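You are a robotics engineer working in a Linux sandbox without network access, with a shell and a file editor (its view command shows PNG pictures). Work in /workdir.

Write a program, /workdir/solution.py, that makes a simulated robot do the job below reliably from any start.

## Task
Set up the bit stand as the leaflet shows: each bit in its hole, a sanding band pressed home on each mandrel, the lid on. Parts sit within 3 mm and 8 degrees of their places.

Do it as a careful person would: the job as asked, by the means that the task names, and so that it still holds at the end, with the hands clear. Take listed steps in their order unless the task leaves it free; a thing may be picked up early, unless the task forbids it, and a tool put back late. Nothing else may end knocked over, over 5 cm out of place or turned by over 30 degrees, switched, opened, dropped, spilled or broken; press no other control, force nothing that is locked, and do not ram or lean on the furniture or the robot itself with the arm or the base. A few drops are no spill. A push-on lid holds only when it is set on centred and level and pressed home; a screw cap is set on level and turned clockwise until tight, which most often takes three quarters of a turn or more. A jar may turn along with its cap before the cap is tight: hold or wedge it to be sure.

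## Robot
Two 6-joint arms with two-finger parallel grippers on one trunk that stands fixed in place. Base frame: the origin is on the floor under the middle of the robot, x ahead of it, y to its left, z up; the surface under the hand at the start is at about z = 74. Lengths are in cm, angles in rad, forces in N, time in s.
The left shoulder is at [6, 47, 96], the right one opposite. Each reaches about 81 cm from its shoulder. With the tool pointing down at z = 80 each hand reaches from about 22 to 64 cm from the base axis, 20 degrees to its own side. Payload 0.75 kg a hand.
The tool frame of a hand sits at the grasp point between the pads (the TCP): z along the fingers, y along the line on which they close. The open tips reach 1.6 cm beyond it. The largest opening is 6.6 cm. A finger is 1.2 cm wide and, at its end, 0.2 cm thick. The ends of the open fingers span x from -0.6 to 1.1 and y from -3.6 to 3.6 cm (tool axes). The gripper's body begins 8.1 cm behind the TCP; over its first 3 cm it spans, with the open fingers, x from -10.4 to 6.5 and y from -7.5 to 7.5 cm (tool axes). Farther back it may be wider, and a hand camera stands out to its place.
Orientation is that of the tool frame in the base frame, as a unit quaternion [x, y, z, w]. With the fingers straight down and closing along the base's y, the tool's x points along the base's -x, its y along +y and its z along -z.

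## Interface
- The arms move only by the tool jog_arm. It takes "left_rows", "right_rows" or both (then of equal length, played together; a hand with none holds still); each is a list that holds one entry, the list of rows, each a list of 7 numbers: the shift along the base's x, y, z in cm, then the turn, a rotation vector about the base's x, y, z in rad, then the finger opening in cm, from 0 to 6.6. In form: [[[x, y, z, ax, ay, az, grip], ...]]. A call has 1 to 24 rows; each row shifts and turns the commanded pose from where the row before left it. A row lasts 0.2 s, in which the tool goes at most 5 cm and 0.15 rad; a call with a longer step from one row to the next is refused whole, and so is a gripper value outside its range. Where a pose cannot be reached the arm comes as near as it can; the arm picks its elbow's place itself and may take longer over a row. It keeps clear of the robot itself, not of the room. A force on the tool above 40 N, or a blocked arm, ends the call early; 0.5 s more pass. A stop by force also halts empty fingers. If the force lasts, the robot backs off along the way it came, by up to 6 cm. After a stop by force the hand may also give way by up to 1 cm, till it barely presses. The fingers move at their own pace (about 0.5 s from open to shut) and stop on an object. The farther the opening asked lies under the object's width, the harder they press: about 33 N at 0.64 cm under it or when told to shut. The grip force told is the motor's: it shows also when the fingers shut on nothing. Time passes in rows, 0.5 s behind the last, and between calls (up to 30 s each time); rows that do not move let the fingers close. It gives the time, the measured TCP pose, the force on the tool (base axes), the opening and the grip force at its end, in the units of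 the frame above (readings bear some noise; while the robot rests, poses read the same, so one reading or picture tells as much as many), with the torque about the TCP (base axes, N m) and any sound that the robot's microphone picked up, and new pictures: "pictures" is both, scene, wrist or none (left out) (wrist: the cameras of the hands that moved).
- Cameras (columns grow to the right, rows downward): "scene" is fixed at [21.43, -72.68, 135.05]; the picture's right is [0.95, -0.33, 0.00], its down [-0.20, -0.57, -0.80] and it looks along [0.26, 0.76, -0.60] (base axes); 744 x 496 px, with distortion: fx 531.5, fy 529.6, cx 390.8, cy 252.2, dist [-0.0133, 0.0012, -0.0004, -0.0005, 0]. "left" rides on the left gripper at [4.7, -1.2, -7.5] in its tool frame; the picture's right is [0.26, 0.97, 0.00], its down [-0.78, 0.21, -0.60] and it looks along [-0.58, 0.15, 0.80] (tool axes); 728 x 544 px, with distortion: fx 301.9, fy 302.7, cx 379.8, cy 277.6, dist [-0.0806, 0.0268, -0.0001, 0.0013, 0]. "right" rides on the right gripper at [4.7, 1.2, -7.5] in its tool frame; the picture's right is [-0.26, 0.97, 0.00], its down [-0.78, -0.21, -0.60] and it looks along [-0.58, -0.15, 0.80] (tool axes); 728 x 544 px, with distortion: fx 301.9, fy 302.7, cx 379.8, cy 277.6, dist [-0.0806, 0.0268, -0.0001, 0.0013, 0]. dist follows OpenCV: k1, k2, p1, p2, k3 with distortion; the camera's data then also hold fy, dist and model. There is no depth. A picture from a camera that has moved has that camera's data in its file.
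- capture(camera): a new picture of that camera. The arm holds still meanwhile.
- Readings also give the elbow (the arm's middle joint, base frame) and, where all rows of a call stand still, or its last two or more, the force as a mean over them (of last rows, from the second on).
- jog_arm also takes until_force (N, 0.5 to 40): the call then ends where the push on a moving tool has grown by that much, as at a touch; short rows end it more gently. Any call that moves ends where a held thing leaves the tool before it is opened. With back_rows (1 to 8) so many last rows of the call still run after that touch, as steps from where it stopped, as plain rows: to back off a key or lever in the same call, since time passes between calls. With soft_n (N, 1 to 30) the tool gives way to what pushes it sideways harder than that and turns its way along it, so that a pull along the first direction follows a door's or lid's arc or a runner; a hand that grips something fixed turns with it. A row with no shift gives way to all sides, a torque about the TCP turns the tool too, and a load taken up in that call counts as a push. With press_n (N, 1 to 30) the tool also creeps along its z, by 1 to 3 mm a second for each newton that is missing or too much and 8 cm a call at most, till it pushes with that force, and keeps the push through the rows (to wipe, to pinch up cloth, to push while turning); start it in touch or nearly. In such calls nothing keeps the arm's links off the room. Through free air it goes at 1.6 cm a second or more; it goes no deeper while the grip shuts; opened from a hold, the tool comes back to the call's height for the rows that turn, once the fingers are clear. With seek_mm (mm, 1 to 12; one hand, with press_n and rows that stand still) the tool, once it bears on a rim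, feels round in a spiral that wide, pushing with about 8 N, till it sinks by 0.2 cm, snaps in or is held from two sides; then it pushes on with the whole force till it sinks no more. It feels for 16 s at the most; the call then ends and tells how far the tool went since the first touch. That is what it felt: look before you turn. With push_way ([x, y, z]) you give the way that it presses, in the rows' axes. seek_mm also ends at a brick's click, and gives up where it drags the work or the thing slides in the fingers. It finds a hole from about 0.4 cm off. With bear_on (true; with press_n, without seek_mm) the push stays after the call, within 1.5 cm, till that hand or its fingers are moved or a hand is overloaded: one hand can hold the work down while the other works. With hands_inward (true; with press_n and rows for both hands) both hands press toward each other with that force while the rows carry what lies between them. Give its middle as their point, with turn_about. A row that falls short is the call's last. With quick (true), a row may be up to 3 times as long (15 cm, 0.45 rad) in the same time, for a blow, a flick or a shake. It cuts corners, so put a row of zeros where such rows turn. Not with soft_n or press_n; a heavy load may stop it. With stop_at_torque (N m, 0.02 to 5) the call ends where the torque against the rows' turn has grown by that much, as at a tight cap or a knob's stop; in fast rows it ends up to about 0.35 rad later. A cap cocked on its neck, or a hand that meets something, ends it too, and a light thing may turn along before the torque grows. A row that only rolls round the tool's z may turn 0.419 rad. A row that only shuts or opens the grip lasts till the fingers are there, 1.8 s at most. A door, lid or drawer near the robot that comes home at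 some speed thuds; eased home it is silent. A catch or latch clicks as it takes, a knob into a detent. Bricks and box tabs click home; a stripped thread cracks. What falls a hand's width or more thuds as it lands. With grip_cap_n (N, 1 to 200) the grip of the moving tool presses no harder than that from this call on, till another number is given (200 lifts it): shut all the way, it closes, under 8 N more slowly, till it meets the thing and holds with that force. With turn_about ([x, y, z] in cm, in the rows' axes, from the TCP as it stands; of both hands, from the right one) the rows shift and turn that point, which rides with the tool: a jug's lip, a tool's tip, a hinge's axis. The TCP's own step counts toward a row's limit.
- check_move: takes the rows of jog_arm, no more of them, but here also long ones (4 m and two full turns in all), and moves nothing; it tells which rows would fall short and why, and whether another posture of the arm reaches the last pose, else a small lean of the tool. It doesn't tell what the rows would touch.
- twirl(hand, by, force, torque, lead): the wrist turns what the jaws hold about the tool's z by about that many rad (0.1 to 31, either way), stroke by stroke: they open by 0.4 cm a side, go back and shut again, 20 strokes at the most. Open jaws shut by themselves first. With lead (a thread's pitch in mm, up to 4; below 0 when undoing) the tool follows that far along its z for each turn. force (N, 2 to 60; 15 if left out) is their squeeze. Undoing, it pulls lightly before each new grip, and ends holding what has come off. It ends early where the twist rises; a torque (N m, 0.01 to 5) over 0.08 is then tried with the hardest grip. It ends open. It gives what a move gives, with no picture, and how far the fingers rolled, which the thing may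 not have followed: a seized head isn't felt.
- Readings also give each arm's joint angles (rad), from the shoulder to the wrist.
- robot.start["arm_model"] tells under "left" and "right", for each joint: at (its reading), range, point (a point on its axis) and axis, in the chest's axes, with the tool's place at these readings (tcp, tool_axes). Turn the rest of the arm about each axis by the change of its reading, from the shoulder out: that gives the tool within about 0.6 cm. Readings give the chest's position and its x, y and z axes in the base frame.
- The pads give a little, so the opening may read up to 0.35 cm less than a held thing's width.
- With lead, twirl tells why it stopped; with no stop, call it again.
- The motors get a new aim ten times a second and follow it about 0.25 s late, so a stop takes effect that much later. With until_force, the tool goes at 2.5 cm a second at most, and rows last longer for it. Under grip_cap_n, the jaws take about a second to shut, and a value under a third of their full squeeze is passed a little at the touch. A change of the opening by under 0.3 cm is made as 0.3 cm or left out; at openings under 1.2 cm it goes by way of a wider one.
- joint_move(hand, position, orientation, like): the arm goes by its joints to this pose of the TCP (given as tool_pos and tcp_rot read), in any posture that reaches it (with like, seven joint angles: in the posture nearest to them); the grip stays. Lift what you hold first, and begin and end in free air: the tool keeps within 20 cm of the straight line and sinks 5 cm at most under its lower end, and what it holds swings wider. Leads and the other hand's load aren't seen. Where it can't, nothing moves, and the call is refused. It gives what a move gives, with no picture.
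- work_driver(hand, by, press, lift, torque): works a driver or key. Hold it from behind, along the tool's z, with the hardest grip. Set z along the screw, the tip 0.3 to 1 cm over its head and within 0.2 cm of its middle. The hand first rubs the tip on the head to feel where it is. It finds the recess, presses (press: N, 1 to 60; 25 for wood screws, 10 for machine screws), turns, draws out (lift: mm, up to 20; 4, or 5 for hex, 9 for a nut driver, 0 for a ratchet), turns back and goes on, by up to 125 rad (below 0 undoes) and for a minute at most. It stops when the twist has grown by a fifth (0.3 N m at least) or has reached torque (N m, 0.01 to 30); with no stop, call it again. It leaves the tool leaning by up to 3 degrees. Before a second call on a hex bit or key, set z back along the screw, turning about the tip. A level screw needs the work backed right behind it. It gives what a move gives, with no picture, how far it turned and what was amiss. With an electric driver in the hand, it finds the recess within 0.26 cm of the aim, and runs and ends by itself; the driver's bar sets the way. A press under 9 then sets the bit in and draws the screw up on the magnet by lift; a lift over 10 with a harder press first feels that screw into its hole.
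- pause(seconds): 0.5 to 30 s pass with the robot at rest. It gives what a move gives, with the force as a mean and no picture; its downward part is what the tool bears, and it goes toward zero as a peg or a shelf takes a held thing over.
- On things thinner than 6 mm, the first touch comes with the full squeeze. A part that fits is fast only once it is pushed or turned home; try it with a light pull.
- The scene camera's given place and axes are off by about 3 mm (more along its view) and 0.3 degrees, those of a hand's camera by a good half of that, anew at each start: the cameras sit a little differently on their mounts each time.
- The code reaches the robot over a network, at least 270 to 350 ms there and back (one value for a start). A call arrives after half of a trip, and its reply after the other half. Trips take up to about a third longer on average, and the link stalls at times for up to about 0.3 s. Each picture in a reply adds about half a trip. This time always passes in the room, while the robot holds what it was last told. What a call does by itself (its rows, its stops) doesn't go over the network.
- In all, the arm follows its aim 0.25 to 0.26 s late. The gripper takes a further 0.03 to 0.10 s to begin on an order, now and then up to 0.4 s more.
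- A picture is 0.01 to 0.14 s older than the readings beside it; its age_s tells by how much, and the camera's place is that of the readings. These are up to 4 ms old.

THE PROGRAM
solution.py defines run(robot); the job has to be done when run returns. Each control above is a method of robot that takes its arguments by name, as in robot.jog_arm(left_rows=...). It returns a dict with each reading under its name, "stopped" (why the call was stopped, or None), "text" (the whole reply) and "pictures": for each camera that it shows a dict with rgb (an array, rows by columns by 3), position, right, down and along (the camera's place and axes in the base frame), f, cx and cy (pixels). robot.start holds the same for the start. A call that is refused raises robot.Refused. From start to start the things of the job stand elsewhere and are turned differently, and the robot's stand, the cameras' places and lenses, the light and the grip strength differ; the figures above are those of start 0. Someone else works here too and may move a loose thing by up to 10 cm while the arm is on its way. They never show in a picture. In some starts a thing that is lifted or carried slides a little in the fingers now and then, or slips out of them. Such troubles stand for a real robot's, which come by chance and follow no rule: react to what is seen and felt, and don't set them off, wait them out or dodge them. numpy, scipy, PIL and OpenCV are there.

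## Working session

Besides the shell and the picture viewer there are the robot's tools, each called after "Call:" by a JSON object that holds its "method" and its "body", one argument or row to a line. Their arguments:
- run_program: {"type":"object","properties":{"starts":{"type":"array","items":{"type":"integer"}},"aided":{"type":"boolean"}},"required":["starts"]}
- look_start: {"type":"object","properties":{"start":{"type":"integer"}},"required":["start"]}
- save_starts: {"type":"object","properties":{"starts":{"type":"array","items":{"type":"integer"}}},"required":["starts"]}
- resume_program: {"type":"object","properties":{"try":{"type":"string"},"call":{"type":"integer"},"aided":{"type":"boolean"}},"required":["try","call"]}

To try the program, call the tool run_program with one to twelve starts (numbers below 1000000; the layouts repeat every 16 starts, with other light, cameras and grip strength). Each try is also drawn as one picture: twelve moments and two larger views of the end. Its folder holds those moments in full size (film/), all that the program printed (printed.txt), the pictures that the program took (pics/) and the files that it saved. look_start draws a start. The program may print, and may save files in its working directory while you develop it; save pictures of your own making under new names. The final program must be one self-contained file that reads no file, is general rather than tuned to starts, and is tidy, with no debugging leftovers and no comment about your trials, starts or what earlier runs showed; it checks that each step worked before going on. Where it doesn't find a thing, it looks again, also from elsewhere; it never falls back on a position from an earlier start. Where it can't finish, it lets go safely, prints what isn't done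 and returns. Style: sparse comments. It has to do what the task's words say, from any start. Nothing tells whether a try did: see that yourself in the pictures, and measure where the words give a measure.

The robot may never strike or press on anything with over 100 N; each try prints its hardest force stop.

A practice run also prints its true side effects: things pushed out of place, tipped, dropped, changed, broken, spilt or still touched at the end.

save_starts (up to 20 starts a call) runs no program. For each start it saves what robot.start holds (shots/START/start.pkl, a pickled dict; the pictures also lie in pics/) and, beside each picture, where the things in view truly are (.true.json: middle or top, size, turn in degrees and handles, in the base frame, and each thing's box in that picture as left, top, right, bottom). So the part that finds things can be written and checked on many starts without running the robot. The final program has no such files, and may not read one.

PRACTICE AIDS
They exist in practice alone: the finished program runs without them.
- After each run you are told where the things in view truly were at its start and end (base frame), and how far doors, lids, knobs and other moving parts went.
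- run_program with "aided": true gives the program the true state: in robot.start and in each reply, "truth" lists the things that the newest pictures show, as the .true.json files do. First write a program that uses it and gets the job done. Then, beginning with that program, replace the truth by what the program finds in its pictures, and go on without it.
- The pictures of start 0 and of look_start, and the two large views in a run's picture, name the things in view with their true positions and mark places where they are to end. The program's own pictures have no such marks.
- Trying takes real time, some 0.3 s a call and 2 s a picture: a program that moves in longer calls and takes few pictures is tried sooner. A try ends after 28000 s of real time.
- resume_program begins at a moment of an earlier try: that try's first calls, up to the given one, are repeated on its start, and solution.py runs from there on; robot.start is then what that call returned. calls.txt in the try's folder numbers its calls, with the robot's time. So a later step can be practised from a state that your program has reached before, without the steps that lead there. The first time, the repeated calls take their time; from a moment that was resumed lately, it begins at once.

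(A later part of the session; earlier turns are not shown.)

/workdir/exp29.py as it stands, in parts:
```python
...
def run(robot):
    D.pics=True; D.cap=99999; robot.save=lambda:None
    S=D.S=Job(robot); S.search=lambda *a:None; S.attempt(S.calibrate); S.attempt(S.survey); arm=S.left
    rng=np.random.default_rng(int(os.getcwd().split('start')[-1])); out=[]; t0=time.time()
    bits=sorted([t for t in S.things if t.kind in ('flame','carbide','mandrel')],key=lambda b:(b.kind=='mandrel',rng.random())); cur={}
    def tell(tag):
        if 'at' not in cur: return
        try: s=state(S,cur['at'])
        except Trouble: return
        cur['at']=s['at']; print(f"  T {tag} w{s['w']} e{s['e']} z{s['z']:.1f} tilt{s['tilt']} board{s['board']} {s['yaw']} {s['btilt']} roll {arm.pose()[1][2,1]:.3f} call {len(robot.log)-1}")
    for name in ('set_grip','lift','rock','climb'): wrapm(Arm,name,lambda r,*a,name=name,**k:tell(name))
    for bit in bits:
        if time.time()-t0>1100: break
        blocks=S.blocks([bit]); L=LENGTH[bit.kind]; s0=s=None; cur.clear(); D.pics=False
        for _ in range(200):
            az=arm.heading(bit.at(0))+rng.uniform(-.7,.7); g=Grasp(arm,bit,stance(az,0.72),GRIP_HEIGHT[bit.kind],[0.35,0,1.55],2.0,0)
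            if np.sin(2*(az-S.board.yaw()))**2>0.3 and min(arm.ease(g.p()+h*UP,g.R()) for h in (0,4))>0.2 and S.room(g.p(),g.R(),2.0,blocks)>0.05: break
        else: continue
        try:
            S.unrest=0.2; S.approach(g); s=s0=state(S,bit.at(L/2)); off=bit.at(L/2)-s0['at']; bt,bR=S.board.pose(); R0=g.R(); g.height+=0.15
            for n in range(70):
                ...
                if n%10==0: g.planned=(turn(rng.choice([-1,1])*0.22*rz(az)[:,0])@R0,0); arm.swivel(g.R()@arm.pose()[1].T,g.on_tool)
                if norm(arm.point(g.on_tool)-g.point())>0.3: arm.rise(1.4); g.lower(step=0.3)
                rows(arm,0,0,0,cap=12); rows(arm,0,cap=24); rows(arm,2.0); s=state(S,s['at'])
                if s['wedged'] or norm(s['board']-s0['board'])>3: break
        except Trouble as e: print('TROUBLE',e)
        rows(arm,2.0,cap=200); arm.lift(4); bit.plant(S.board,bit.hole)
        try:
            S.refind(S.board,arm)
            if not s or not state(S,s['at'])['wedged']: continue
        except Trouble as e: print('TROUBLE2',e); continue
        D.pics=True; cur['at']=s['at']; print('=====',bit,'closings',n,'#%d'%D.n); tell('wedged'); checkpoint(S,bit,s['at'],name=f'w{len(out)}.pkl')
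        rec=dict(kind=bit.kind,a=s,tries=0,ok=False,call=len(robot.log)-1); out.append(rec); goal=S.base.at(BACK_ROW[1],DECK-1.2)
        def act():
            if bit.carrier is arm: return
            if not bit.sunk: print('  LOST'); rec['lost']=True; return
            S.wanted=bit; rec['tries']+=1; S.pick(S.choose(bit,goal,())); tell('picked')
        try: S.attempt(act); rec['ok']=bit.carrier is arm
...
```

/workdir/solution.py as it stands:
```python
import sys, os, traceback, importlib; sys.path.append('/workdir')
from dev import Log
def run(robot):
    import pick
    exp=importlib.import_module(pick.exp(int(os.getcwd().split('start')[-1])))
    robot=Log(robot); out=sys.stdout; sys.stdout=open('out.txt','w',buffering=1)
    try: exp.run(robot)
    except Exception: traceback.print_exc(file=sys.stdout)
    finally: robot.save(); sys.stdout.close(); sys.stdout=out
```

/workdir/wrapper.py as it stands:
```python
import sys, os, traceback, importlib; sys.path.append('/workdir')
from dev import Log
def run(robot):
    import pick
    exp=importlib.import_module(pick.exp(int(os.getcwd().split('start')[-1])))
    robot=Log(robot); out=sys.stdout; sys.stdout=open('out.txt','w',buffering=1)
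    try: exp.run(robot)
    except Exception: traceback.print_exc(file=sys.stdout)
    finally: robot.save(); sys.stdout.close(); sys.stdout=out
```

Call:
{"method": "run_program", "body": {
  "starts": [0,1,3,5,6,9,10,11],
  "aided": true
}}

```text
start 0: the program ran to its end; ended at 703 s after 382 calls; force stops 0; side effects: none; picture: runs/067_start0/film.png
truly, at the start (base frame, cm): bit stand base middle [51.6, 4.8, 75.3], turned 120.0 degrees; ceramic flame bit middle [51.1, 24.9, 77.1], turned -92.0 degrees; carbide barrel bit middle [47.3, 32.2, 77.0], turned -92.0 degrees; silicone polisher bit middle [46.9, 21.5, 77.2], turned -92.0 degrees; nylon brush bit middle [51.1, 28.5, 77.1], turned -92.0 degrees; band mandrel middle [47.2, 28.6, 77.0], turned -92.0 degrees; band mandrel middle [47.1, 25.0, 77.0], turned -92.0 degrees; band mandrel middle [51.3, 32.1, 77.0], turned -92.0 degrees; band mandrel middle [50.9, 21.3, 77.0], turned -92.0 degrees; bit stand lid middle [49.9, -31.1, 77.7], turned -84.0 degrees; brown sanding band middle [47.4, -9.2, 74.4], turned -19.0 degrees; yellow sanding band middle [56.0, -18.5, 74.4], turned 22.0 degrees; pink sanding band middle [39.5, -38.1, 75.2], turned 148.0 degrees; blue sanding band middle [63.1, -10.9, 74.4], turned -5.0 degrees; bit board middle [49.1, 26.8, 75.2], turned -92.0 degrees; band board middle [46.9, -31.4, 74.6], turned -84.0 degrees
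truly, at the end (base frame, cm): bit stand base middle [51.6, 4.8, 75.3], turned 120.0 degrees; ceramic flame bit middle [50.7, 26.8, 77.1], turned -73.0 degrees; carbide barrel bit middle [46.8, 34.2, 77.0], turned -86.0 degrees; silicone polisher bit middle [46.2, 23.3, 77.2], turned -117.0 degrees; nylon brush bit middle [50.5, 30.4, 77.1], turned -131.0 degrees; band mandrel middle [46.5, 30.5, 77.0], turned -115.0 degrees; band mandrel middle [46.4, 27.1, 77.0], turned -106.0 degrees; band mandrel middle [50.7, 34.0, 77.0], turned -100.0 degrees; band mandrel middle [50.1, 23.2, 77.0], turned -86.0 degrees; bit stand lid middle [49.9, -31.1, 77.7], turned -84.0 degrees; brown sanding band middle [47.4, -9.2, 74.4], turned -19.0 degrees; yellow sanding band middle [56.0, -18.5, 74.4], turned 22.0 degrees; pink sanding band middle [39.5, -38.1, 75.2], turned 148.0 degrees; blue sanding band middle [63.1, -10.9, 74.4], turned -5.0 degrees; band board middle [46.9, -31.4, 74.6], turned -84.0 degrees; bit board middle [48.5, 28.7, 75.2], turned -93.0 degrees

start 1: the program ran to its end; ended at 779 s after 451 calls; force stops 0; side effects: none; picture: runs/067_start1/film.png
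truly, at the start (base frame, cm): bit stand base middle [45.7, 3.4, 75.3], turned 119.0 degrees; ceramic flame bit middle [52.6, 30.5, 77.1], turned -84.0 degrees; carbide barrel bit middle [47.8, 37.2, 77.0], turned -84.0 degrees; silicone polisher bit middle [48.9, 26.5, 77.2], turned -84.0 degrees; nylon brush bit middle [52.1, 34.1, 77.1], turned -84.0 degrees; band mandrel middle [48.2, 33.6, 77.0], turned -84.0 degrees; band mandrel middle [48.6, 30.1, 77.0], turned -84.0 degrees; band mandrel middle [51.8, 37.6, 77.0], turned -84.0 degrees; band mandrel middle [53.0, 26.9, 77.0], turned -84.0 degrees; bit stand lid middle [53.6, -24.8, 77.7], turned 75.0 degrees; brown sanding band middle [57.4, -7.3, 74.4], turned 48.0 degrees; yellow sanding band middle [45.9, -9.4, 74.4], turned 26.0 degrees; pink sanding band middle [33.9, -7.6, 74.4], turned -2.0 degrees; blue sanding band middle [30.9, -34.2, 74.4], turned -70.0 degrees; band board middle [51.0, -21.8, 74.6], turned -90.0 degrees; bit board middle [50.4, 32.1, 75.2], turned -84.0 degrees
truly, at the end (base frame, cm): bit stand base middle [45.7, 3.4, 75.3], turned 119.0 degrees; ceramic flame bit middle [55.7, 29.6, 77.1], turned -94.0 degrees; carbide barrel bit middle [53.5, 37.4, 77.0], turned -66.0 degrees; silicone polisher bit middle [50.9, 26.8, 77.2], turned -107.0 degrees; nylon brush bit middle [56.5, 32.9, 77.1], turned -107.0 degrees; band mandrel middle [52.6, 33.9, 77.0], turned -101.0 degrees; band mandrel middle [51.7, 30.4, 77.0], turned -111.0 degrees; band mandrel middle [57.4, 36.4, 77.0], turned -109.0 degrees; band mandrel middle [54.8, 25.9, 77.0], turned -107.0 degrees; bit stand lid middle [53.6, -24.8, 77.7], turned 75.0 degrees; brown sanding band middle [57.4, -7.3, 74.4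], turned 48.0 degrees; yellow sanding band middle [45.9, -9.4, 74.4], turned 26.0 degrees; pink sanding band middle [33.9, -7.6, 74.4], turned -2.0 degrees; blue sanding band middle [30.9, -34.2, 74.4], turned -70.0 degrees; band board middle [51.0, -21.8, 74.6], turned -90.0 degrees; bit board middle [54.1, 31.6, 75.2], turned -104.0 degrees

start 3: the program ran to its end; ended at 1006 s after 640 calls; force stops 1, the hardest at 40 N; side effects: none; picture: runs/067_start3/film.png
truly, at the start (base frame, cm): bit stand base middle [50.9, 5.3, 75.3], turned -91.0 degrees; ceramic flame bit middle [52.2, 24.4, 77.1], turned -106.0 degrees; carbide barrel bit middle [50.4, 32.4, 77.0], turned -106.0 degrees; silicone polisher bit middle [47.4, 22.0, 77.2], turned -106.0 degrees; nylon brush bit middle [53.2, 27.9, 77.1], turned -106.0 degrees; band mandrel middle [49.4, 28.9, 77.0], turned -106.0 degrees; band mandrel middle [48.4, 25.4, 77.0], turned -106.0 degrees; band mandrel middle [54.2, 31.3, 77.0], turned -106.0 degrees; band mandrel middle [51.3, 20.9, 77.0], turned -106.0 degrees; bit stand lid middle [53.9, -20.9, 77.7], turned 61.0 degrees; brown sanding band middle [55.2, -40.5, 74.4], turned 70.0 degrees; yellow sanding band middle [41.3, 0.1, 74.4], turned -133.0 degrees; pink sanding band middle [44.5, -7.6, 74.4], turned -68.0 degrees; blue sanding band middle [50.3, -36.0, 74.4], turned 80.0 degrees; band board middle [50.1, -25.3, 74.6], turned -95.0 degrees; bit board middle [50.8, 26.6, 75.2], turned -106.0 degrees
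truly, at the end (base frame, cm): bit stand base middle [50.9, 5.3, 75.3], turned -91.0 degrees; ceramic flame bit middle [49.5, 24.3, 76.6], turned 34.0 degrees; carbide barrel bit middle [47.9, 29.5, 77.0], turned -64.0 degrees; silicone polisher bit middle [51.8, 19.4, 77.1], turned -59.0 degrees; nylon brush bit middle [52.8, 27.6, 77.1], turned -88.0 degrees; band mandrel middle [49.1, 26.1, 77.0], turned -61.0 degrees; band mandrel middle [50.6, 22.7, 76.9], turned -44.0 degrees; band mandrel middle [51.6, 30.9, 77.0], turned -106.0 degrees; band mandrel middle [55.4, 20.8, 77.0], turned -46.0 degrees; bit stand lid middle [53.9, -20.9, 77.7], turned 61.0 degrees; brown sanding band middle [55.2, -40.5, 74.4], turned 70.0 degrees; yellow sanding band middle [41.3, 0.1, 74.4], turned -133.0 degrees; pink sanding band middle [44.5, -7.6, 74.4], turned -68.0 degrees; blue sanding band middle [50.3, -36.0, 74.4], turned 80.0 degrees; band board middle [50.1, -25.3, 74.6], turned -95.0 degrees; bit board middle [51.7, 25.1, 75.2], turned -69.0 degrees

start 5: the program ran to its end; ended at 347 s after 138 calls; force stops 0; side effects: none; picture: runs/067_start5/film.png
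truly, at the start (base frame, cm): bit stand base middle [48.2, 2.4, 75.3], turned -34.0 degrees; ceramic flame bit middle [52.9, 24.8, 77.1], turned -81.0 degrees; carbide barrel bit middle [47.7, 31.3, 77.0], turned -81.0 degrees; silicone polisher bit middle [49.5, 20.7, 77.2], turned -81.0 degrees; nylon brush bit middle [52.2, 28.4, 77.1], turned -81.0 degrees; band mandrel middle [48.3, 27.7, 77.0], turned -81.0 degrees; band mandrel middle [48.9, 24.2, 77.0], turned -81.0 degrees; band mandrel middle [51.7, 31.9, 77.0], turned -81.0 degrees; band mandrel middle [53.5, 21.3, 77.0], turned -81.0 degrees; bit stand lid middle [52.7, -32.0, 77.7], turned -97.0 degrees; brown sanding band middle [35.3, -10.2, 74.4], turned 22.0 degrees; yellow sanding band middle [52.7, -19.7, 75.2], turned 103.0 degrees; pink sanding band middle [42.8, -21.1, 75.2], turned -142.0 degrees; blue sanding band middle [48.8, -11.1, 74.4], turned 46.0 degrees; bit board middle [50.6, 26.3, 75.2], turned -81.0 degrees; band board middle [48.8, -27.6, 74.6], turned -85.0 degrees
truly, at the end (base frame, cm): bit stand base middle [48.2, 2.4, 75.3], turned -34.0 degrees; ceramic flame bit middle [52.0, 26.0, 77.0], turned -78.0 degrees; carbide barrel bit middle [47.1, 32.5, 77.0], turned -52.0 degrees; silicone polisher bit middle [48.1, 21.8, 77.2], turned -94.0 degrees; nylon brush bit middle [51.5, 29.3, 77.1], turned -82.0 degrees; band mandrel middle [47.4, 29.0, 77.0], turned -78.0 degrees; band mandrel middle [47.8, 25.4, 77.0], turned -81.0 degrees; band mandrel middle [51.1, 32.9, 77.0], turned -88.0 degrees; band mandrel middle [52.2, 22.2, 77.0], turned -89.0 degrees; bit stand lid middle [52.7, -32.0, 77.7], turned -97.0 degrees; brown sanding band middle [35.3, -10.2, 74.4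], turned 22.0 degrees; yellow sanding band middle [52.7, -19.7, 75.2], turned 103.0 degrees; pink sanding band middle [42.8, -21.1, 75.2], turned -142.0 degrees; blue sanding band middle [48.8, -11.1, 74.4], turned 46.0 degrees; band board middle [48.8, -27.6, 74.6], turned -85.0 degrees; bit board middle [49.7, 27.3, 75.2], turned -84.0 degrees

start 6: the program ran to its end; ended at 531 s after 264 calls; force stops 0; side effects: none; picture: runs/067_start6/film.png
truly, at the start (base frame, cm): bit stand base middle [48.1, 2.4, 75.3], turned 8.0 degrees; ceramic flame bit middle [51.7, 25.7, 77.1], turned -81.0 degrees; carbide barrel bit middle [46.6, 32.2, 77.0], turned -81.0 degrees; silicone polisher bit middle [48.2, 21.5, 77.2], turned -81.0 degrees; nylon brush bit middle [51.0, 29.3, 77.1], turned -81.0 degrees; band mandrel middle [47.1, 28.6, 77.0], turned -81.0 degrees; band mandrel middle [47.7, 25.0, 77.0], turned -81.0 degrees; band mandrel middle [50.5, 32.8, 77.0], turned -81.0 degrees; band mandrel middle [52.2, 22.1, 77.0], turned -81.0 degrees; bit stand lid middle [53.3, -26.4, 77.7], turned -88.0 degrees; brown sanding band middle [43.1, -39.6, 74.4], turned 111.0 degrees; yellow sanding band middle [46.9, -17.7, 75.2], turned -7.0 degrees; pink sanding band middle [43.2, -16.0, 74.6], turned -2.0 degrees; blue sanding band middle [51.4, -11.8, 74.4], turned 26.0 degrees; band board middle [50.3, -26.5, 74.6], turned -88.0 degrees; bit board middle [49.4, 27.1, 75.2], turned -81.0 degrees
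truly, at the end (base frame, cm): bit stand base middle [48.1, 2.4, 75.3], turned 8.0 degrees; ceramic flame bit middle [52.2, 24.7, 77.1], turned -82.0 degrees; carbide barrel bit middle [46.8, 30.8, 76.9], turned -73.0 degrees; silicone polisher bit middle [49.0, 20.4, 77.2], turned -84.0 degrees; nylon brush bit middle [51.5, 28.2, 77.1], turned -74.0 degrees; band mandrel middle [47.6, 27.4, 77.0], turned -78.0 degrees; band mandrel middle [48.2, 23.9, 77.0], turned -72.0 degrees; band mandrel middle [50.9, 31.7, 77.0], turned -73.0 degrees; band mandrel middle [52.9, 21.1, 77.0], turned -72.0 degrees; bit stand lid middle [53.3, -26.4, 77.7], turned -88.0 degrees; brown sanding band middle [43.1, -39.6, 74.4], turned 111.0 degrees; yellow sanding band middle [46.9, -17.7, 75.2], turned -7.0 degrees; pink sanding band middle [43.2, -16.0, 74.6], turned -2.0 degrees; blue sanding band middle [51.4, -11.8, 74.4], turned 26.0 degrees; band board middle [50.3, -26.5, 74.6], turned -88.0 degrees; bit board middle [49.9, 26.1, 75.2], turned -79.0 degrees

start 9: the program ran to its end; ended at 427 s after 185 calls; force stops 0; side effects: none; picture: runs/067_start9/film.png
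truly, at the start (base frame, cm): bit stand base middle [51.7, 1.0, 75.3], turned -164.0 degrees; ceramic flame bit middle [52.8, 24.9, 77.1], turned -92.0 degrees; carbide barrel bit middle [49.0, 32.2, 77.0], turned -92.0 degrees; silicone polisher bit middle [48.6, 21.5, 77.2], turned -92.0 degrees; nylon brush bit middle [52.8, 28.5, 77.1], turned -92.0 degrees; band mandrel middle [48.9, 28.6, 77.0], turned -92.0 degrees; band mandrel middle [48.8, 25.0, 77.0], turned -92.0 degrees; band mandrel middle [53.0, 32.1, 77.0], turned -92.0 degrees; band mandrel middle [52.7, 21.3, 77.0], turned -92.0 degrees; bit stand lid middle [53.6, -27.5, 77.7], turned -89.0 degrees; brown sanding band middle [60.0, -14.3, 74.4], turned 28.0 degrees; yellow sanding band middle [40.6, 16.8, 74.4], turned 99.0 degrees; pink sanding band middle [63.4, -33.1, 74.4], turned 139.0 degrees; blue sanding band middle [55.2, -8.6, 74.4], turned 145.0 degrees; band board middle [50.6, -27.5, 74.6], turned -89.0 degrees; bit board middle [50.8, 26.8, 75.2], turned -92.0 degrees
truly, at the end (base frame, cm): bit stand base middle [51.7, 1.0, 75.3], turned -164.0 degrees; ceramic flame bit middle [53.6, 24.0, 77.1], turned -115.0 degrees; carbide barrel bit middle [50.0, 31.5, 76.9], turned -85.0 degrees; silicone polisher bit middle [49.5, 20.6, 77.1], turned -81.0 degrees; nylon brush bit middle [53.8, 27.6, 77.1], turned -98.0 degrees; band mandrel middle [49.8, 27.8, 77.0], turned -85.0 degrees; band mandrel middle [49.6, 24.2, 77.0], turned -95.0 degrees; band mandrel middle [53.9, 31.1, 77.0], turned -84.0 degrees; band mandrel middle [53.6, 20.5, 77.0], turned -85.0 degrees; bit stand lid middle [53.6, -27.5, 77.7], turned -89.0 degrees; brown sanding band middle [60.0, -14.3, 74.4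], turned 28.0 degrees; yellow sanding band middle [40.6, 16.8, 74.4], turned 99.0 degrees; pink sanding band middle [63.4, -33.1, 74.4], turned 139.0 degrees; blue sanding band middle [55.2, -8.6, 74.4], turned 145.0 degrees; band board middle [50.6, -27.5, 74.6], turned -89.0 degrees; bit board middle [51.7, 25.9, 75.2], turned -92.0 degrees

start 10: the program ran to its end; ended at 681 s after 375 calls; force stops 0; side effects: none; picture: runs/067_start10/film.png
truly, at the start (base frame, cm): bit stand base middle [51.6, 4.3, 75.3], turned 58.0 degrees; ceramic flame bit middle [52.3, 25.6, 77.1], turned -89.0 degrees; silicone polisher bit middle [48.3, 22.0, 77.2], turned -89.0 degrees; nylon brush bit middle [52.2, 29.3, 77.1], turned -89.0 degrees; band mandrel middle [48.2, 29.1, 77.0], turned -89.0 degrees; band mandrel middle [48.3, 25.5, 77.0], turned -89.0 degrees; band mandrel middle [52.1, 32.8, 77.0], turned -89.0 degrees; band mandrel middle [52.4, 22.0, 77.0], turned -89.0 degrees; bit stand lid middle [47.1, -33.0, 77.6], turned 179.0 degrees; brown sanding band middle [42.1, -11.3, 74.4], turned 123.0 degrees; yellow sanding band middle [37.8, -18.7, 74.4], turned -124.0 degrees; pink sanding band middle [57.2, -7.3, 74.4], turned -80.0 degrees; blue sanding band middle [41.0, -2.6, 74.4], turned -77.0 degrees; bit board middle [50.3, 27.4, 75.2], turned -89.0 degrees; band board middle [52.2, -26.8, 74.6], turned -94.0 degrees; bit stand leaflet middle [74.2, 4.6, 87.3], turned -93.0 degrees
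truly, at the end (base frame, cm): bit stand base middle [51.6, 4.3, 75.3], turned 58.0 degrees; ceramic flame bit middle [54.1, 24.2, 77.1], turned -108.0 degrees; carbide barrel bit middle [49.5, 31.1, 77.0], turned -97.0 degrees; silicone polisher bit middle [50.8, 20.3, 77.2], turned -74.0 degrees; nylon brush bit middle [53.8, 28.0, 77.1], turned -132.0 degrees; band mandrel middle [49.9, 27.5, 77.0], turned -88.0 degrees; band mandrel middle [50.3, 23.9, 77.0], turned -77.0 degrees; band mandrel middle [53.4, 31.6, 77.0], turned -91.0 degrees; band mandrel middle [54.7, 20.8, 77.0], turned -90.0 degrees; bit stand lid middle [47.1, -33.0, 77.6], turned 179.0 degrees; pink sanding band middle [57.2, -7.3, 74.4], turned -80.0 degrees; band board middle [52.2, -26.8, 74.6], turned -94.0 degrees; bit board middle [52.1, 25.9, 75.2], turned -83.0 degrees; bit stand leaflet middle [74.2, 4.6, 87.3], turned -93.0 degrees; order board middle [44.5, -27.0, 48.3], turned -90.0 degrees; press-on nail case middle [37.3, -27.0, 49.5], turned 0.0 degrees

start 11: the program ran to its end; ended at 463 s after 224 calls; force stops 1, the hardest at 40 N; side effects: none; picture: runs/067_start11/film.png
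truly, at the start (base frame, cm): bit stand base middle [46.8, 11.3, 75.3], turned -92.0 degrees; ceramic flame bit middle [53.0, 29.8, 77.1], turned -81.0 degrees; carbide barrel bit middle [47.9, 36.3, 77.0], turned -81.0 degrees; silicone polisher bit middle [49.6, 25.6, 77.2], turned -81.0 degrees; nylon brush bit middle [52.4, 33.4, 77.1], turned -81.0 degrees; band mandrel middle [48.5, 32.7, 77.0], turned -81.0 degrees; band mandrel middle [49.1, 29.2, 77.0], turned -81.0 degrees; band mandrel middle [51.9, 36.9, 77.0], turned -81.0 degrees; band mandrel middle [53.6, 26.2, 77.0], turned -81.0 degrees; bit stand lid middle [53.2, -27.9, 77.7], turned 77.0 degrees; brown sanding band middle [50.3, -6.4, 74.4], turned -155.0 degrees; yellow sanding band middle [55.5, 13.3, 74.4], turned 96.0 degrees; pink sanding band middle [46.9, -6.3, 74.4], turned -55.0 degrees; blue sanding band middle [45.5, -12.9, 74.4], turned -23.0 degrees; bit board middle [50.8, 31.2, 75.2], turned -81.0 degrees; band board middle [48.7, -26.3, 74.6], turned -89.0 degrees
truly, at the end (base frame, cm): bit stand base middle [46.8, 11.3, 75.3], turned -92.0 degrees; ceramic flame bit middle [53.0, 31.0, 77.0], turned -68.0 degrees; carbide barrel bit middle [47.1, 36.6, 77.0], turned -76.0 degrees; silicone polisher bit middle [50.0, 26.2, 77.2], turned -69.0 degrees; nylon brush bit middle [52.0, 34.2, 77.1], turned -83.0 degrees; band mandrel middle [48.1, 33.2, 77.0], turned -85.0 degrees; band mandrel middle [48.9, 29.7, 77.0], turned -84.0 degrees; band mandrel middle [51.0, 37.8, 77.0], turned -82.0 degrees; band mandrel middle [53.9, 27.3, 77.0], turned -84.0 degrees; bit stand lid middle [53.2, -27.9, 77.7], turned 77.0 degrees; brown sanding band middle [50.3, -6.4, 74.4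], turned -155.0 degrees; yellow sanding band middle [55.5, 13.3, 74.4], turned 96.0 degrees; pink sanding band middle [46.9, -6.3, 74.4], turned -55.0 degrees; blue sanding band middle [45.5, -12.9, 74.4], turned -23.0 degrees; band board middle [48.7, -26.3, 74.6], turned -89.0 degrees; bit board middle [50.5, 32.0, 75.2], turned -75.0 degrees
```

```bash
cd /workdir && cp cores/core059.py solution.py; for s in 0 5 3; do tail -n 8 runs/067_start$s/out.txt | cut -c1-170; done; grep -h "=====\|  T wedged" runs/067_start*/out.txt | cut -c1-150
```

```text
         ~~~~~~~^^^^^^^
  File "/workdir/exp29.py", line 36, in run
    D.pics=True; cur['at']=s['at']; print('=====',bit,'closings',n,'#%d'%D.n); tell('wedged'); checkpoint(S,bit,s['at'],name=f'w{len(out)}.pkl')
                                                                                               ~~~~~~~~~~^^^^^^^^^^^^^^^^^^^^^^^^^^^^^^^^^^^^^^^
  File "/workdir/dv.py", line 88, in checkpoint
    robot=S.link.robot; S.link.robot=None; pickle.dump((S,*rest,base+len(robot.log)-1),open(name,'wb')); S.link.robot=robot
                                           ~~~~~~~~~~~^^^^^^^^^^^^^^^^^^^^^^^^^^^^^^^^^^^^^^^^^^^^^^^^^
AttributeError: Can't get local object 'run.<locals>.<lambda>'
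         ~~~~~~~^^^^^^^
  File "/workdir/exp29.py", line 36, in run
    D.pics=True; cur['at']=s['at']; print('=====',bit,'closings',n,'#%d'%D.n); tell('wedged'); checkpoint(S,bit,s['at'],name=f'w{len(out)}.pkl')
                                                                                               ~~~~~~~~~~^^^^^^^^^^^^^^^^^^^^^^^^^^^^^^^^^^^^^^^
  File "/workdir/dv.py", line 88, in checkpoint
    robot=S.link.robot; S.link.robot=None; pickle.dump((S,*rest,base+len(robot.log)-1),open(name,'wb')); S.link.robot=robot
                                           ~~~~~~~~~~~^^^^^^^^^^^^^^^^^^^^^^^^^^^^^^^^^^^^^^^^^^^^^^^^^
AttributeError: Can't get local object 'run.<locals>.<lambda>'
         ~~~~~~~^^^^^^^
  File "/workdir/exp29.py", line 36, in run
    D.pics=True; cur['at']=s['at']; print('=====',bit,'closings',n,'#%d'%D.n); tell('wedged'); checkpoint(S,bit,s['at'],name=f'w{len(out)}.pkl')
                                                                                               ~~~~~~~~~~^^^^^^^^^^^^^^^^^^^^^^^^^^^^^^^^^^^^^^^
  File "/workdir/dv.py", line 88, in checkpoint
    robot=S.link.robot; S.link.robot=None; pickle.dump((S,*rest,base+len(robot.log)-1),open(name,'wb')); S.link.robot=robot
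                                           ~~~~~~~~~~~^^^^^^^^^^^^^^^^^^^^^^^^^^^^^^^^^^^^^^^^^^^^^^^^^
AttributeError: Can't get local object 'run.<locals>.<lambda>'
===== flame closings 14 #6
  T wedged w2.0 e[-0.02  0.3 ] z1.9 tilt5 board[48.5 28.7 75.2] -93.0 0 roll -0.006 call 382
    D.pics=True; cur['at']=s['at']; print('=====',bit,'closings',n,'#%d'%D.n); tell('wedged'); checkpoint(S,bit,s['at'],name=f'w{len(out)}.pkl')
===== flame closings 2 #7
  T wedged w2.0 e[-0.25  0.04] z1.9 tilt0 board[54.1 31.6 75.2] -104.0 0 roll -0.005 call 451
    D.pics=True; cur['at']=s['at']; print('=====',bit,'closings',n,'#%d'%D.n); tell('wedged'); checkpoint(S,bit,s['at'],name=f'w{len(out)}.pkl')
===== flame closings 47 #3
  T wedged w1.96 e[ 0.13 -0.22] z1.9 tilt2 board[52.1 25.9 75.2] -83.0 0 roll 0.010 call 375
    D.pics=True; cur['at']=s['at']; print('=====',bit,'closings',n,'#%d'%D.n); tell('wedged'); checkpoint(S,bit,s['at'],name=f'w{len(out)}.pkl')
===== flame closings 11 #3
  T wedged w1.96 e[-0.19  0.16] z1.8 tilt19 board[50.5 32.  75.2] -75.0 0 roll 0.002 call 224
    D.pics=True; cur['at']=s['at']; print('=====',bit,'closings',n,'#%d'%D.n); tell('wedged'); checkpoint(S,bit,s['at'],name=f'w{len(out)}.pkl')
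===== mandrel closings 1 #13
  T wedged w1.99 e[ 1.76 -0.34] z1.4 tilt87 board[51.7 25.1 75.2] -69.0 0 roll 0.007 call 640
    D.pics=True; cur['at']=s['at']; print('=====',bit,'closings',n,'#%d'%D.n); tell('wedged'); checkpoint(S,bit,s['at'],name=f'w{len(out)}.pkl')
===== flame closings 5 #3
  T wedged w2.02 e[-0.27  0.15] z1.8 tilt19 board[49.7 27.3 75.2] -84.0 0 roll -0.008 call 138
    D.pics=True; cur['at']=s['at']; print('=====',bit,'closings',n,'#%d'%D.n); tell('wedged'); checkpoint(S,bit,s['at'],name=f'w{len(out)}.pkl')
===== carbide closings 20 #4
  T wedged w1.97 e[ 0.19 -0.15] z1.7 tilt20 board[49.9 26.1 75.2] -79.0 0 roll 0.013 call 264
    D.pics=True; cur['at']=s['at']; print('=====',bit,'closings',n,'#%d'%D.n); tell('wedged'); checkpoint(S,bit,s['at'],name=f'w{len(out)}.pkl')
===== carbide closings 13 #3
  T wedged w2.04 e[-0.14  0.11] z1.7 tilt19 board[51.7 25.9 75.2] -92.0 0 roll -0.002 call 185
    D.pics=True; cur['at']=s['at']; print('=====',bit,'closings',n,'#%d'%D.n); tell('wedged'); checkpoint(S,bit,s['at'],name=f'w{len(out)}.pkl')
```

```bash
cd /workdir && sed -i 's/S=D.S=Job(robot); S.search=lambda \*a:None; S.attempt/Job.search=lambda *a:None; S=D.S=Job(robot); S.attempt/; s/time.time()-t0>1100/time.time()-t0>800/' exp29.py && sed -i "s/if not s or not state(S,s\['at'\])\['wedged'\]: continue/if not s or not state(S,s['at'])['wedged'] or s['tilt']>40: continue/" exp29.py && cp wrapper.py solution.py
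```

```text
(no output)
```

Call:
{"method": "run_program", "body": {
  "starts": [0,1,5,6,9,11],
  "aided": true
}}

```text
start 0: the program ran to its end; ended at 990 s after 613 calls; force stops 1, the hardest at 40 N; side effects: none; picture: runs/068_start0/film.png
truly, at the start (base frame, cm): bit stand base middle [51.6, 4.8, 75.3], turned 120.0 degrees; ceramic flame bit middle [51.1, 24.9, 77.1], turned -92.0 degrees; carbide barrel bit middle [47.3, 32.2, 77.0], turned -92.0 degrees; silicone polisher bit middle [46.9, 21.5, 77.2], turned -92.0 degrees; nylon brush bit middle [51.1, 28.5, 77.1], turned -92.0 degrees; band mandrel middle [47.2, 28.6, 77.0], turned -92.0 degrees; band mandrel middle [47.1, 25.0, 77.0], turned -92.0 degrees; band mandrel middle [51.3, 32.1, 77.0], turned -92.0 degrees; band mandrel middle [50.9, 21.3, 77.0], turned -92.0 degrees; bit stand lid middle [49.9, -31.1, 77.7], turned -84.0 degrees; brown sanding band middle [47.4, -9.2, 74.4], turned -19.0 degrees; yellow sanding band middle [56.0, -18.5, 74.4], turned 22.0 degrees; pink sanding band middle [39.5, -38.1, 75.2], turned 148.0 degrees; blue sanding band middle [63.1, -10.9, 74.4], turned -5.0 degrees; bit board middle [49.1, 26.8, 75.2], turned -92.0 degrees; band board middle [46.9, -31.4, 74.6], turned -84.0 degrees
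truly, at the end (base frame, cm): bit stand base middle [51.6, 4.8, 75.3], turned 120.0 degrees; ceramic flame bit middle [49.3, 25.3, 77.1], turned -99.0 degrees; carbide barrel bit middle [46.9, 33.3, 76.9], turned -99.0 degrees; nylon brush bit middle [50.2, 28.7, 77.1], turned -88.0 degrees; band mandrel middle [46.2, 29.6, 77.0], turned -109.0 degrees; band mandrel middle [45.4, 26.0, 77.0], turned -139.0 degrees; band mandrel middle [50.9, 32.2, 77.0], turned -96.0 degrees; bit stand lid middle [46.9, -31.4, 77.7], turned -84.0 degrees; brown sanding band middle [47.4, -9.2, 74.4], turned -19.0 degrees; pink sanding band middle [39.5, -38.1, 75.2], turned 148.0 degrees; band board middle [46.9, -31.4, 74.6], turned -84.0 degrees; bit board middle [47.8, 27.4, 75.2], turned -102.0 degrees; bit stand leaflet middle [76.1, -3.7, 87.3], turned -89.0 degrees

start 1: the program ran to its end; ended at 1542 s after 962 calls; force stops 1, the hardest at 40 N; side effects: none; picture: runs/068_start1/film.png
truly, at the start (base frame, cm): bit stand base middle [45.7, 3.4, 75.3], turned 119.0 degrees; ceramic flame bit middle [52.6, 30.5, 77.1], turned -84.0 degrees; carbide barrel bit middle [47.8, 37.2, 77.0], turned -84.0 degrees; silicone polisher bit middle [48.9, 26.5, 77.2], turned -84.0 degrees; nylon brush bit middle [52.1, 34.1, 77.1], turned -84.0 degrees; band mandrel middle [48.2, 33.6, 77.0], turned -84.0 degrees; band mandrel middle [48.6, 30.1, 77.0], turned -84.0 degrees; band mandrel middle [51.8, 37.6, 77.0], turned -84.0 degrees; band mandrel middle [53.0, 26.9, 77.0], turned -84.0 degrees; bit stand lid middle [53.6, -24.8, 77.7], turned 75.0 degrees; brown sanding band middle [57.4, -7.3, 74.4], turned 48.0 degrees; yellow sanding band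 middle [45.9, -9.4, 74.4], turned 26.0 degrees; pink sanding band middle [33.9, -7.6, 74.4], turned -2.0 degrees; blue sanding band middle [30.9, -34.2, 74.4], turned -70.0 degrees; band board middle [51.0, -21.8, 74.6], turned -90.0 degrees; bit board middle [50.4, 32.1, 75.2], turned -84.0 degrees
truly, at the end (base frame, cm): bit stand base middle [45.7, 3.4, 75.3], turned 119.0 degrees; ceramic flame bit middle [59.1, 30.6, 77.0], turned -96.0 degrees; carbide barrel bit middle [26.9, 41.0, 74.3], turned 95.0 degrees; silicone polisher bit middle [53.7, 30.4, 77.1], turned -125.0 degrees; nylon brush bit middle [61.3, 33.2, 77.1], turned -93.0 degrees; band mandrel middle [58.4, 35.8, 77.0], turned -125.0 degrees; band mandrel middle [56.0, 33.4, 76.9], turned -127.0 degrees; band mandrel middle [63.8, 35.6, 77.0], turned -134.0 degrees; band mandrel middle [56.7, 27.8, 77.0], turned -110.0 degrees; bit stand lid middle [53.6, -24.8, 77.7], turned 75.0 degrees; brown sanding band middle [57.4, -7.3, 74.4], turned 48.0 degrees; yellow sanding band middle [45.9, -9.4, 74.4], turned 26.0 degrees; pink sanding band middle [33.9, -7.6, 74.4], turned -2.0 degrees; blue sanding band middle [30.9, -34.2, 74.4], turned -70.0 degrees; bit board middle [58.7, 33.2, 75.2], turned -131.0 degrees; band board middle [51.0, -21.8, 74.6], turned -90.0 degrees

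start 5: the program ran to its end; ended at 2414 s after 1583 calls; force stops 1, the hardest at 40 N; side effects: none; picture: runs/068_start5/film.png
truly, at the start (base frame, cm): bit stand base middle [48.2, 2.4, 75.3], turned -34.0 degrees; ceramic flame bit middle [52.9, 24.8, 77.1], turned -81.0 degrees; carbide barrel bit middle [47.7, 31.3, 77.0], turned -81.0 degrees; silicone polisher bit middle [49.5, 20.7, 77.2], turned -81.0 degrees; nylon brush bit middle [52.2, 28.4, 77.1], turned -81.0 degrees; band mandrel middle [48.3, 27.7, 77.0], turned -81.0 degrees; band mandrel middle [48.9, 24.2, 77.0], turned -81.0 degrees; band mandrel middle [51.7, 31.9, 77.0], turned -81.0 degrees; band mandrel middle [53.5, 21.3, 77.0], turned -81.0 degrees; bit stand lid middle [52.7, -32.0, 77.7], turned -97.0 degrees; brown sanding band middle [35.3, -10.2, 74.4], turned 22.0 degrees; yellow sanding band middle [52.7, -19.7, 75.2], turned 103.0 degrees; pink sanding band middle [42.8, -21.1, 75.2], turned -142.0 degrees; blue sanding band middle [48.8, -11.1, 74.4], turned 46.0 degrees; bit board middle [50.6, 26.3, 75.2], turned -81.0 degrees; band board middle [48.8, -27.6, 74.6], turned -85.0 degrees
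truly, at the end (base frame, cm): bit stand base middle [48.2, 2.4, 75.3], turned -34.0 degrees; ceramic flame bit middle [49.6, 25.2, 77.1], turned -176.0 degrees; carbide barrel bit middle [56.8, 29.0, 77.0], turned 153.0 degrees; silicone polisher bit middle [46.2, 29.4, 77.1], turned -130.0 degrees; nylon brush bit middle [53.2, 25.0, 77.1], turned -115.0 degrees; band mandrel middle [53.4, 28.9, 77.0], turned 170.0 degrees; band mandrel middle [49.8, 29.2, 77.0], turned -145.0 degrees; band mandrel middle [56.9, 24.8, 77.0], turned 152.0 degrees; band mandrel middle [46.1, 25.3, 77.0], turned -86.0 degrees; bit stand lid middle [52.7, -32.0, 77.7], turned -97.0 degrees; brown sanding band middle [35.3, -10.2, 74.4], turned 22.0 degrees; yellow sanding band middle [52.7, -19.7, 75.2], turned 103.0 degrees; pink sanding band middle [42.8, -21.1, 75.2], turned -142.0 degrees; blue sanding band middle [48.8, -11.1, 74.4], turned 46.0 degrees; band board middle [48.8, -27.6, 74.6], turned -85.0 degrees; bit board middle [51.5, 27.1, 75.2], turned 177.0 degrees

start 6: the program ran to its end; ended at 962 s after 556 calls; force stops 0; side effects: none; picture: runs/068_start6/film.png
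truly, at the start (base frame, cm): bit stand base middle [48.1, 2.4, 75.3], turned 8.0 degrees; ceramic flame bit middle [51.7, 25.7, 77.1], turned -81.0 degrees; carbide barrel bit middle [46.6, 32.2, 77.0], turned -81.0 degrees; silicone polisher bit middle [48.2, 21.5, 77.2], turned -81.0 degrees; nylon brush bit middle [51.0, 29.3, 77.1], turned -81.0 degrees; band mandrel middle [47.1, 28.6, 77.0], turned -81.0 degrees; band mandrel middle [47.7, 25.0, 77.0], turned -81.0 degrees; band mandrel middle [50.5, 32.8, 77.0], turned -81.0 degrees; band mandrel middle [52.2, 22.1, 77.0], turned -81.0 degrees; bit stand lid middle [53.3, -26.4, 77.7], turned -88.0 degrees; brown sanding band middle [43.1, -39.6, 74.4], turned 111.0 degrees; yellow sanding band middle [46.9, -17.7, 75.2], turned -7.0 degrees; pink sanding band middle [43.2, -16.0, 74.6], turned -2.0 degrees; blue sanding band middle [51.4, -11.8, 74.4], turned 26.0 degrees; band board middle [50.3, -26.5, 74.6], turned -88.0 degrees; bit board middle [49.4, 27.1, 75.2], turned -81.0 degrees
truly, at the end (base frame, cm): bit stand base middle [48.1, 2.4, 75.3], turned 8.0 degrees; ceramic flame bit middle [51.6, 25.0, 77.1], turned -39.0 degrees; carbide barrel bit middle [45.7, 30.8, 77.0], turned -55.0 degrees; silicone polisher bit middle [48.7, 20.5, 77.2], turned -74.0 degrees; nylon brush bit middle [50.7, 28.5, 77.1], turned -22.0 degrees; band mandrel middle [46.8, 27.5, 77.0], turned -80.0 degrees; band mandrel middle [47.7, 24.1, 77.0], turned -67.0 degrees; band mandrel middle [49.8, 32.0, 77.0], turned -23.0 degrees; band mandrel middle [52.5, 21.6, 77.0], turned 11.0 degrees; bit stand lid middle [53.3, -26.4, 77.7], turned -88.0 degrees; brown sanding band middle [43.1, -39.6, 74.4], turned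 111.0 degrees; yellow sanding band middle [46.9, -17.7, 75.2], turned -7.0 degrees; pink sanding band middle [43.2, -16.0, 74.6], turned -2.0 degrees; blue sanding band middle [51.4, -11.8, 74.4], turned 26.0 degrees; bit board middle [49.2, 26.3, 75.2], turned -76.0 degrees; band board middle [50.3, -26.5, 74.6], turned -88.0 degrees

start 9: the program ran to its end; ended at 1211 s after 731 calls; force stops 0; side effects: none; picture: runs/068_start9/film.png
truly, at the start (base frame, cm): bit stand base middle [51.7, 1.0, 75.3], turned -164.0 degrees; ceramic flame bit middle [52.8, 24.9, 77.1], turned -92.0 degrees; carbide barrel bit middle [49.0, 32.2, 77.0], turned -92.0 degrees; silicone polisher bit middle [48.6, 21.5, 77.2], turned -92.0 degrees; nylon brush bit middle [52.8, 28.5, 77.1], turned -92.0 degrees; band mandrel middle [48.9, 28.6, 77.0], turned -92.0 degrees; band mandrel middle [48.8, 25.0, 77.0], turned -92.0 degrees; band mandrel middle [53.0, 32.1, 77.0], turned -92.0 degrees; band mandrel middle [52.7, 21.3, 77.0], turned -92.0 degrees; bit stand lid middle [53.6, -27.5, 77.7], turned -89.0 degrees; brown sanding band middle [60.0, -14.3, 74.4], turned 28.0 degrees; yellow sanding band middle [40.6, 16.8, 74.4], turned 99.0 degrees; pink sanding band middle [63.4, -33.1, 74.4], turned 139.0 degrees; blue sanding band middle [55.2, -8.6, 74.4], turned 145.0 degrees; band board middle [50.6, -27.5, 74.6], turned -89.0 degrees; bit board middle [50.8, 26.8, 75.2], turned -92.0 degrees
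truly, at the end (base frame, cm): bit stand base middle [51.7, 1.0, 75.3], turned -164.0 degrees; ceramic flame bit middle [54.1, 26.8, 77.1], turned -6.0 degrees; carbide barrel bit middle [48.7, 32.8, 77.0], turned -88.0 degrees; silicone polisher bit middle [50.9, 22.4, 77.2], turned -80.0 degrees; nylon brush bit middle [53.3, 30.2, 77.1], turned -55.0 degrees; band mandrel middle [49.4, 29.5, 77.0], turned -86.0 degrees; band mandrel middle [50.2, 25.9, 77.0], turned -104.0 degrees; band mandrel middle [52.6, 33.7, 77.0], turned -25.0 degrees; band mandrel middle [54.8, 23.3, 77.0], turned 5.0 degrees; bit stand lid middle [53.6, -27.5, 77.7], turned -89.0 degrees; brown sanding band middle [60.0, -14.3, 74.4], turned 28.0 degrees; yellow sanding band middle [40.6, 16.8, 74.4], turned 99.0 degrees; pink sanding band middle [63.4, -33.1, 74.4], turned 139.0 degrees; blue sanding band middle [55.2, -8.6, 74.4], turned 145.0 degrees; band board middle [50.6, -27.5, 74.6], turned -89.0 degrees; bit board middle [51.7, 28.1, 75.2], turned -78.0 degrees

start 11: the program ran to its end; ended at 1463 s after 1006 calls; force stops 0; side effects: none; picture: runs/068_start11/film.png
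truly, at the start (base frame, cm): bit stand base middle [46.8, 11.3, 75.3], turned -92.0 degrees; ceramic flame bit middle [53.0, 29.8, 77.1], turned -81.0 degrees; carbide barrel bit middle [47.9, 36.3, 77.0], turned -81.0 degrees; silicone polisher bit middle [49.6, 25.6, 77.2], turned -81.0 degrees; nylon brush bit middle [52.4, 33.4, 77.1], turned -81.0 degrees; band mandrel middle [48.5, 32.7, 77.0], turned -81.0 degrees; band mandrel middle [49.1, 29.2, 77.0], turned -81.0 degrees; band mandrel middle [51.9, 36.9, 77.0], turned -81.0 degrees; band mandrel middle [53.6, 26.2, 77.0], turned -81.0 degrees; bit stand lid middle [53.2, -27.9, 77.7], turned 77.0 degrees; brown sanding band middle [50.3, -6.4, 74.4], turned -155.0 degrees; yellow sanding band middle [55.5, 13.3, 74.4], turned 96.0 degrees; pink sanding band middle [46.9, -6.3, 74.4], turned -55.0 degrees; blue sanding band middle [45.5, -12.9, 74.4], turned -23.0 degrees; bit board middle [50.8, 31.2, 75.2], turned -81.0 degrees; band board middle [48.7, -26.3, 74.6], turned -89.0 degrees
truly, at the end (base frame, cm): bit stand base middle [46.8, 11.3, 75.3], turned -92.0 degrees; ceramic flame bit middle [56.8, 28.5, 77.1], turned -90.0 degrees; carbide barrel bit middle [52.0, 35.1, 77.0], turned -79.0 degrees; silicone polisher bit middle [52.8, 24.4, 77.1], turned -92.0 degrees; nylon brush bit middle [56.2, 31.9, 77.1], turned -93.0 degrees; band mandrel middle [52.3, 31.6, 77.0], turned -79.0 degrees; band mandrel middle [52.6, 27.9, 77.0], turned -90.0 degrees; band mandrel middle [56.0, 35.5, 77.0], turned -92.0 degrees; band mandrel middle [56.7, 24.4, 76.9], turned -79.0 degrees; bit stand lid middle [53.2, -27.9, 77.7], turned 77.0 degrees; brown sanding band middle [50.3, -6.4, 74.4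], turned -155.0 degrees; yellow sanding band middle [55.5, 13.3, 74.4], turned 96.0 degrees; pink sanding band middle [46.9, -6.3, 74.4], turned -55.0 degrees; blue sanding band middle [45.5, -12.9, 74.4], turned -23.0 degrees; band board middle [48.7, -26.3, 74.6], turned -89.0 degrees; bit board middle [54.4, 29.9, 75.2], turned -86.0 degrees
```

```bash
cd /workdir && cp cores/core059.py solution.py; grep -H "=====\|  T wedged\|Trying\|RESULT\|LOST\|GAVE\|Error" runs/068_start*/out.txt | sed 's/runs.068_start//; s/.out.txt//' | cut -c1-130
```

```text
0:===== carbide closings 36 #4
0:  T wedged w1.97 e[-0.15 -0.2 ] z1.7 tilt19 board[48.3 27.6 75.2] -103.0 0 roll 0.001 call 497
0:Trying again: the fingers got no good hold of the carbide.
0:  LOST
0:  RESULT carbide False 1
1:===== carbide closings 6 #4
1:  T wedged w2.0 e[-0.26  0.2 ] z1.8 tilt2 board[53.7 30.  75.2] -95.0 0 roll 0.006 call 212
1:Trying again: the fingers got no good hold of the carbide.
1:Trying again: the fingers got no good hold of the carbide.
1:Trying again: the carbide has slipped out of the fingers.
1:Trying again: the carbide has slipped out of the fingers.
1:Trying again: the fingers got no good hold of the carbide.
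1:  RESULT carbide True 6
1:===== mandrel closings 13 #43
1:  T wedged w2.0 e[-0.18 -0.17] z1.7 tilt19 board[58.7 33.2 75.2] -131.0 0 roll -0.008 call 918
1:Trying again: the mandrel is not where it was.
1:  LOST
1:  RESULT mandrel False 1
11:===== mandrel closings 0 #9
11:  T wedged w1.96 e[ 0.24 -0.19] z1.7 tilt19 board[53.9 29.8 75.2] -86.0 0 roll 0.029 call 873
11:Trying again: the fingers got no good hold of the mandrel.
11:  LOST
11:  RESULT mandrel False 1
5:===== carbide closings 5 #6
5:  T wedged w2.0 e[-0.2  0.2] z1.7 tilt19 board[49.9 25.9 75.2] -76.0 0 roll 0.010 call 505
5:Trying again: the fingers got no good hold of the carbide.
5:Trying again: the fingers got no good hold of the carbide.
5:Trying again: the fingers got no good hold of the carbide.
5:Trying again: the fingers got no good hold of the carbide.
5:Trying again: the carbide has slipped out of the fingers.
5:Trying again: the carbide has slipped out of the fingers.
5:Trying again: the carbide has slipped out of the fingers.
5:Trying again: the carbide has slipped out of the fingers.
5:  GAVE UP the carbide has slipped out of the fingers
5:  RESULT carbide False 8
6:===== carbide closings 50 #3
6:  T wedged w2.04 e[ 0.21 -0.28] z1.8 tilt1 board[52.1 26.6 75.2] -73.0 0 roll 0.004 call 445
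6:Trying again: the fingers got no good hold of the carbide.
6:Trying again: the carbide has slipped out of the fingers.
6:  LOST
6:  RESULT carbide False 2
9:===== carbide closings 63 #3
9:  T wedged w1.99 e[0.18 0.04] z1.8 tilt13 board[51.7 28.1 75.2] -78.0 0 roll -0.002 call 699
9:Trying again: the carbide is not where it was.
9:  LOST
9:  RESULT carbide False 1
```

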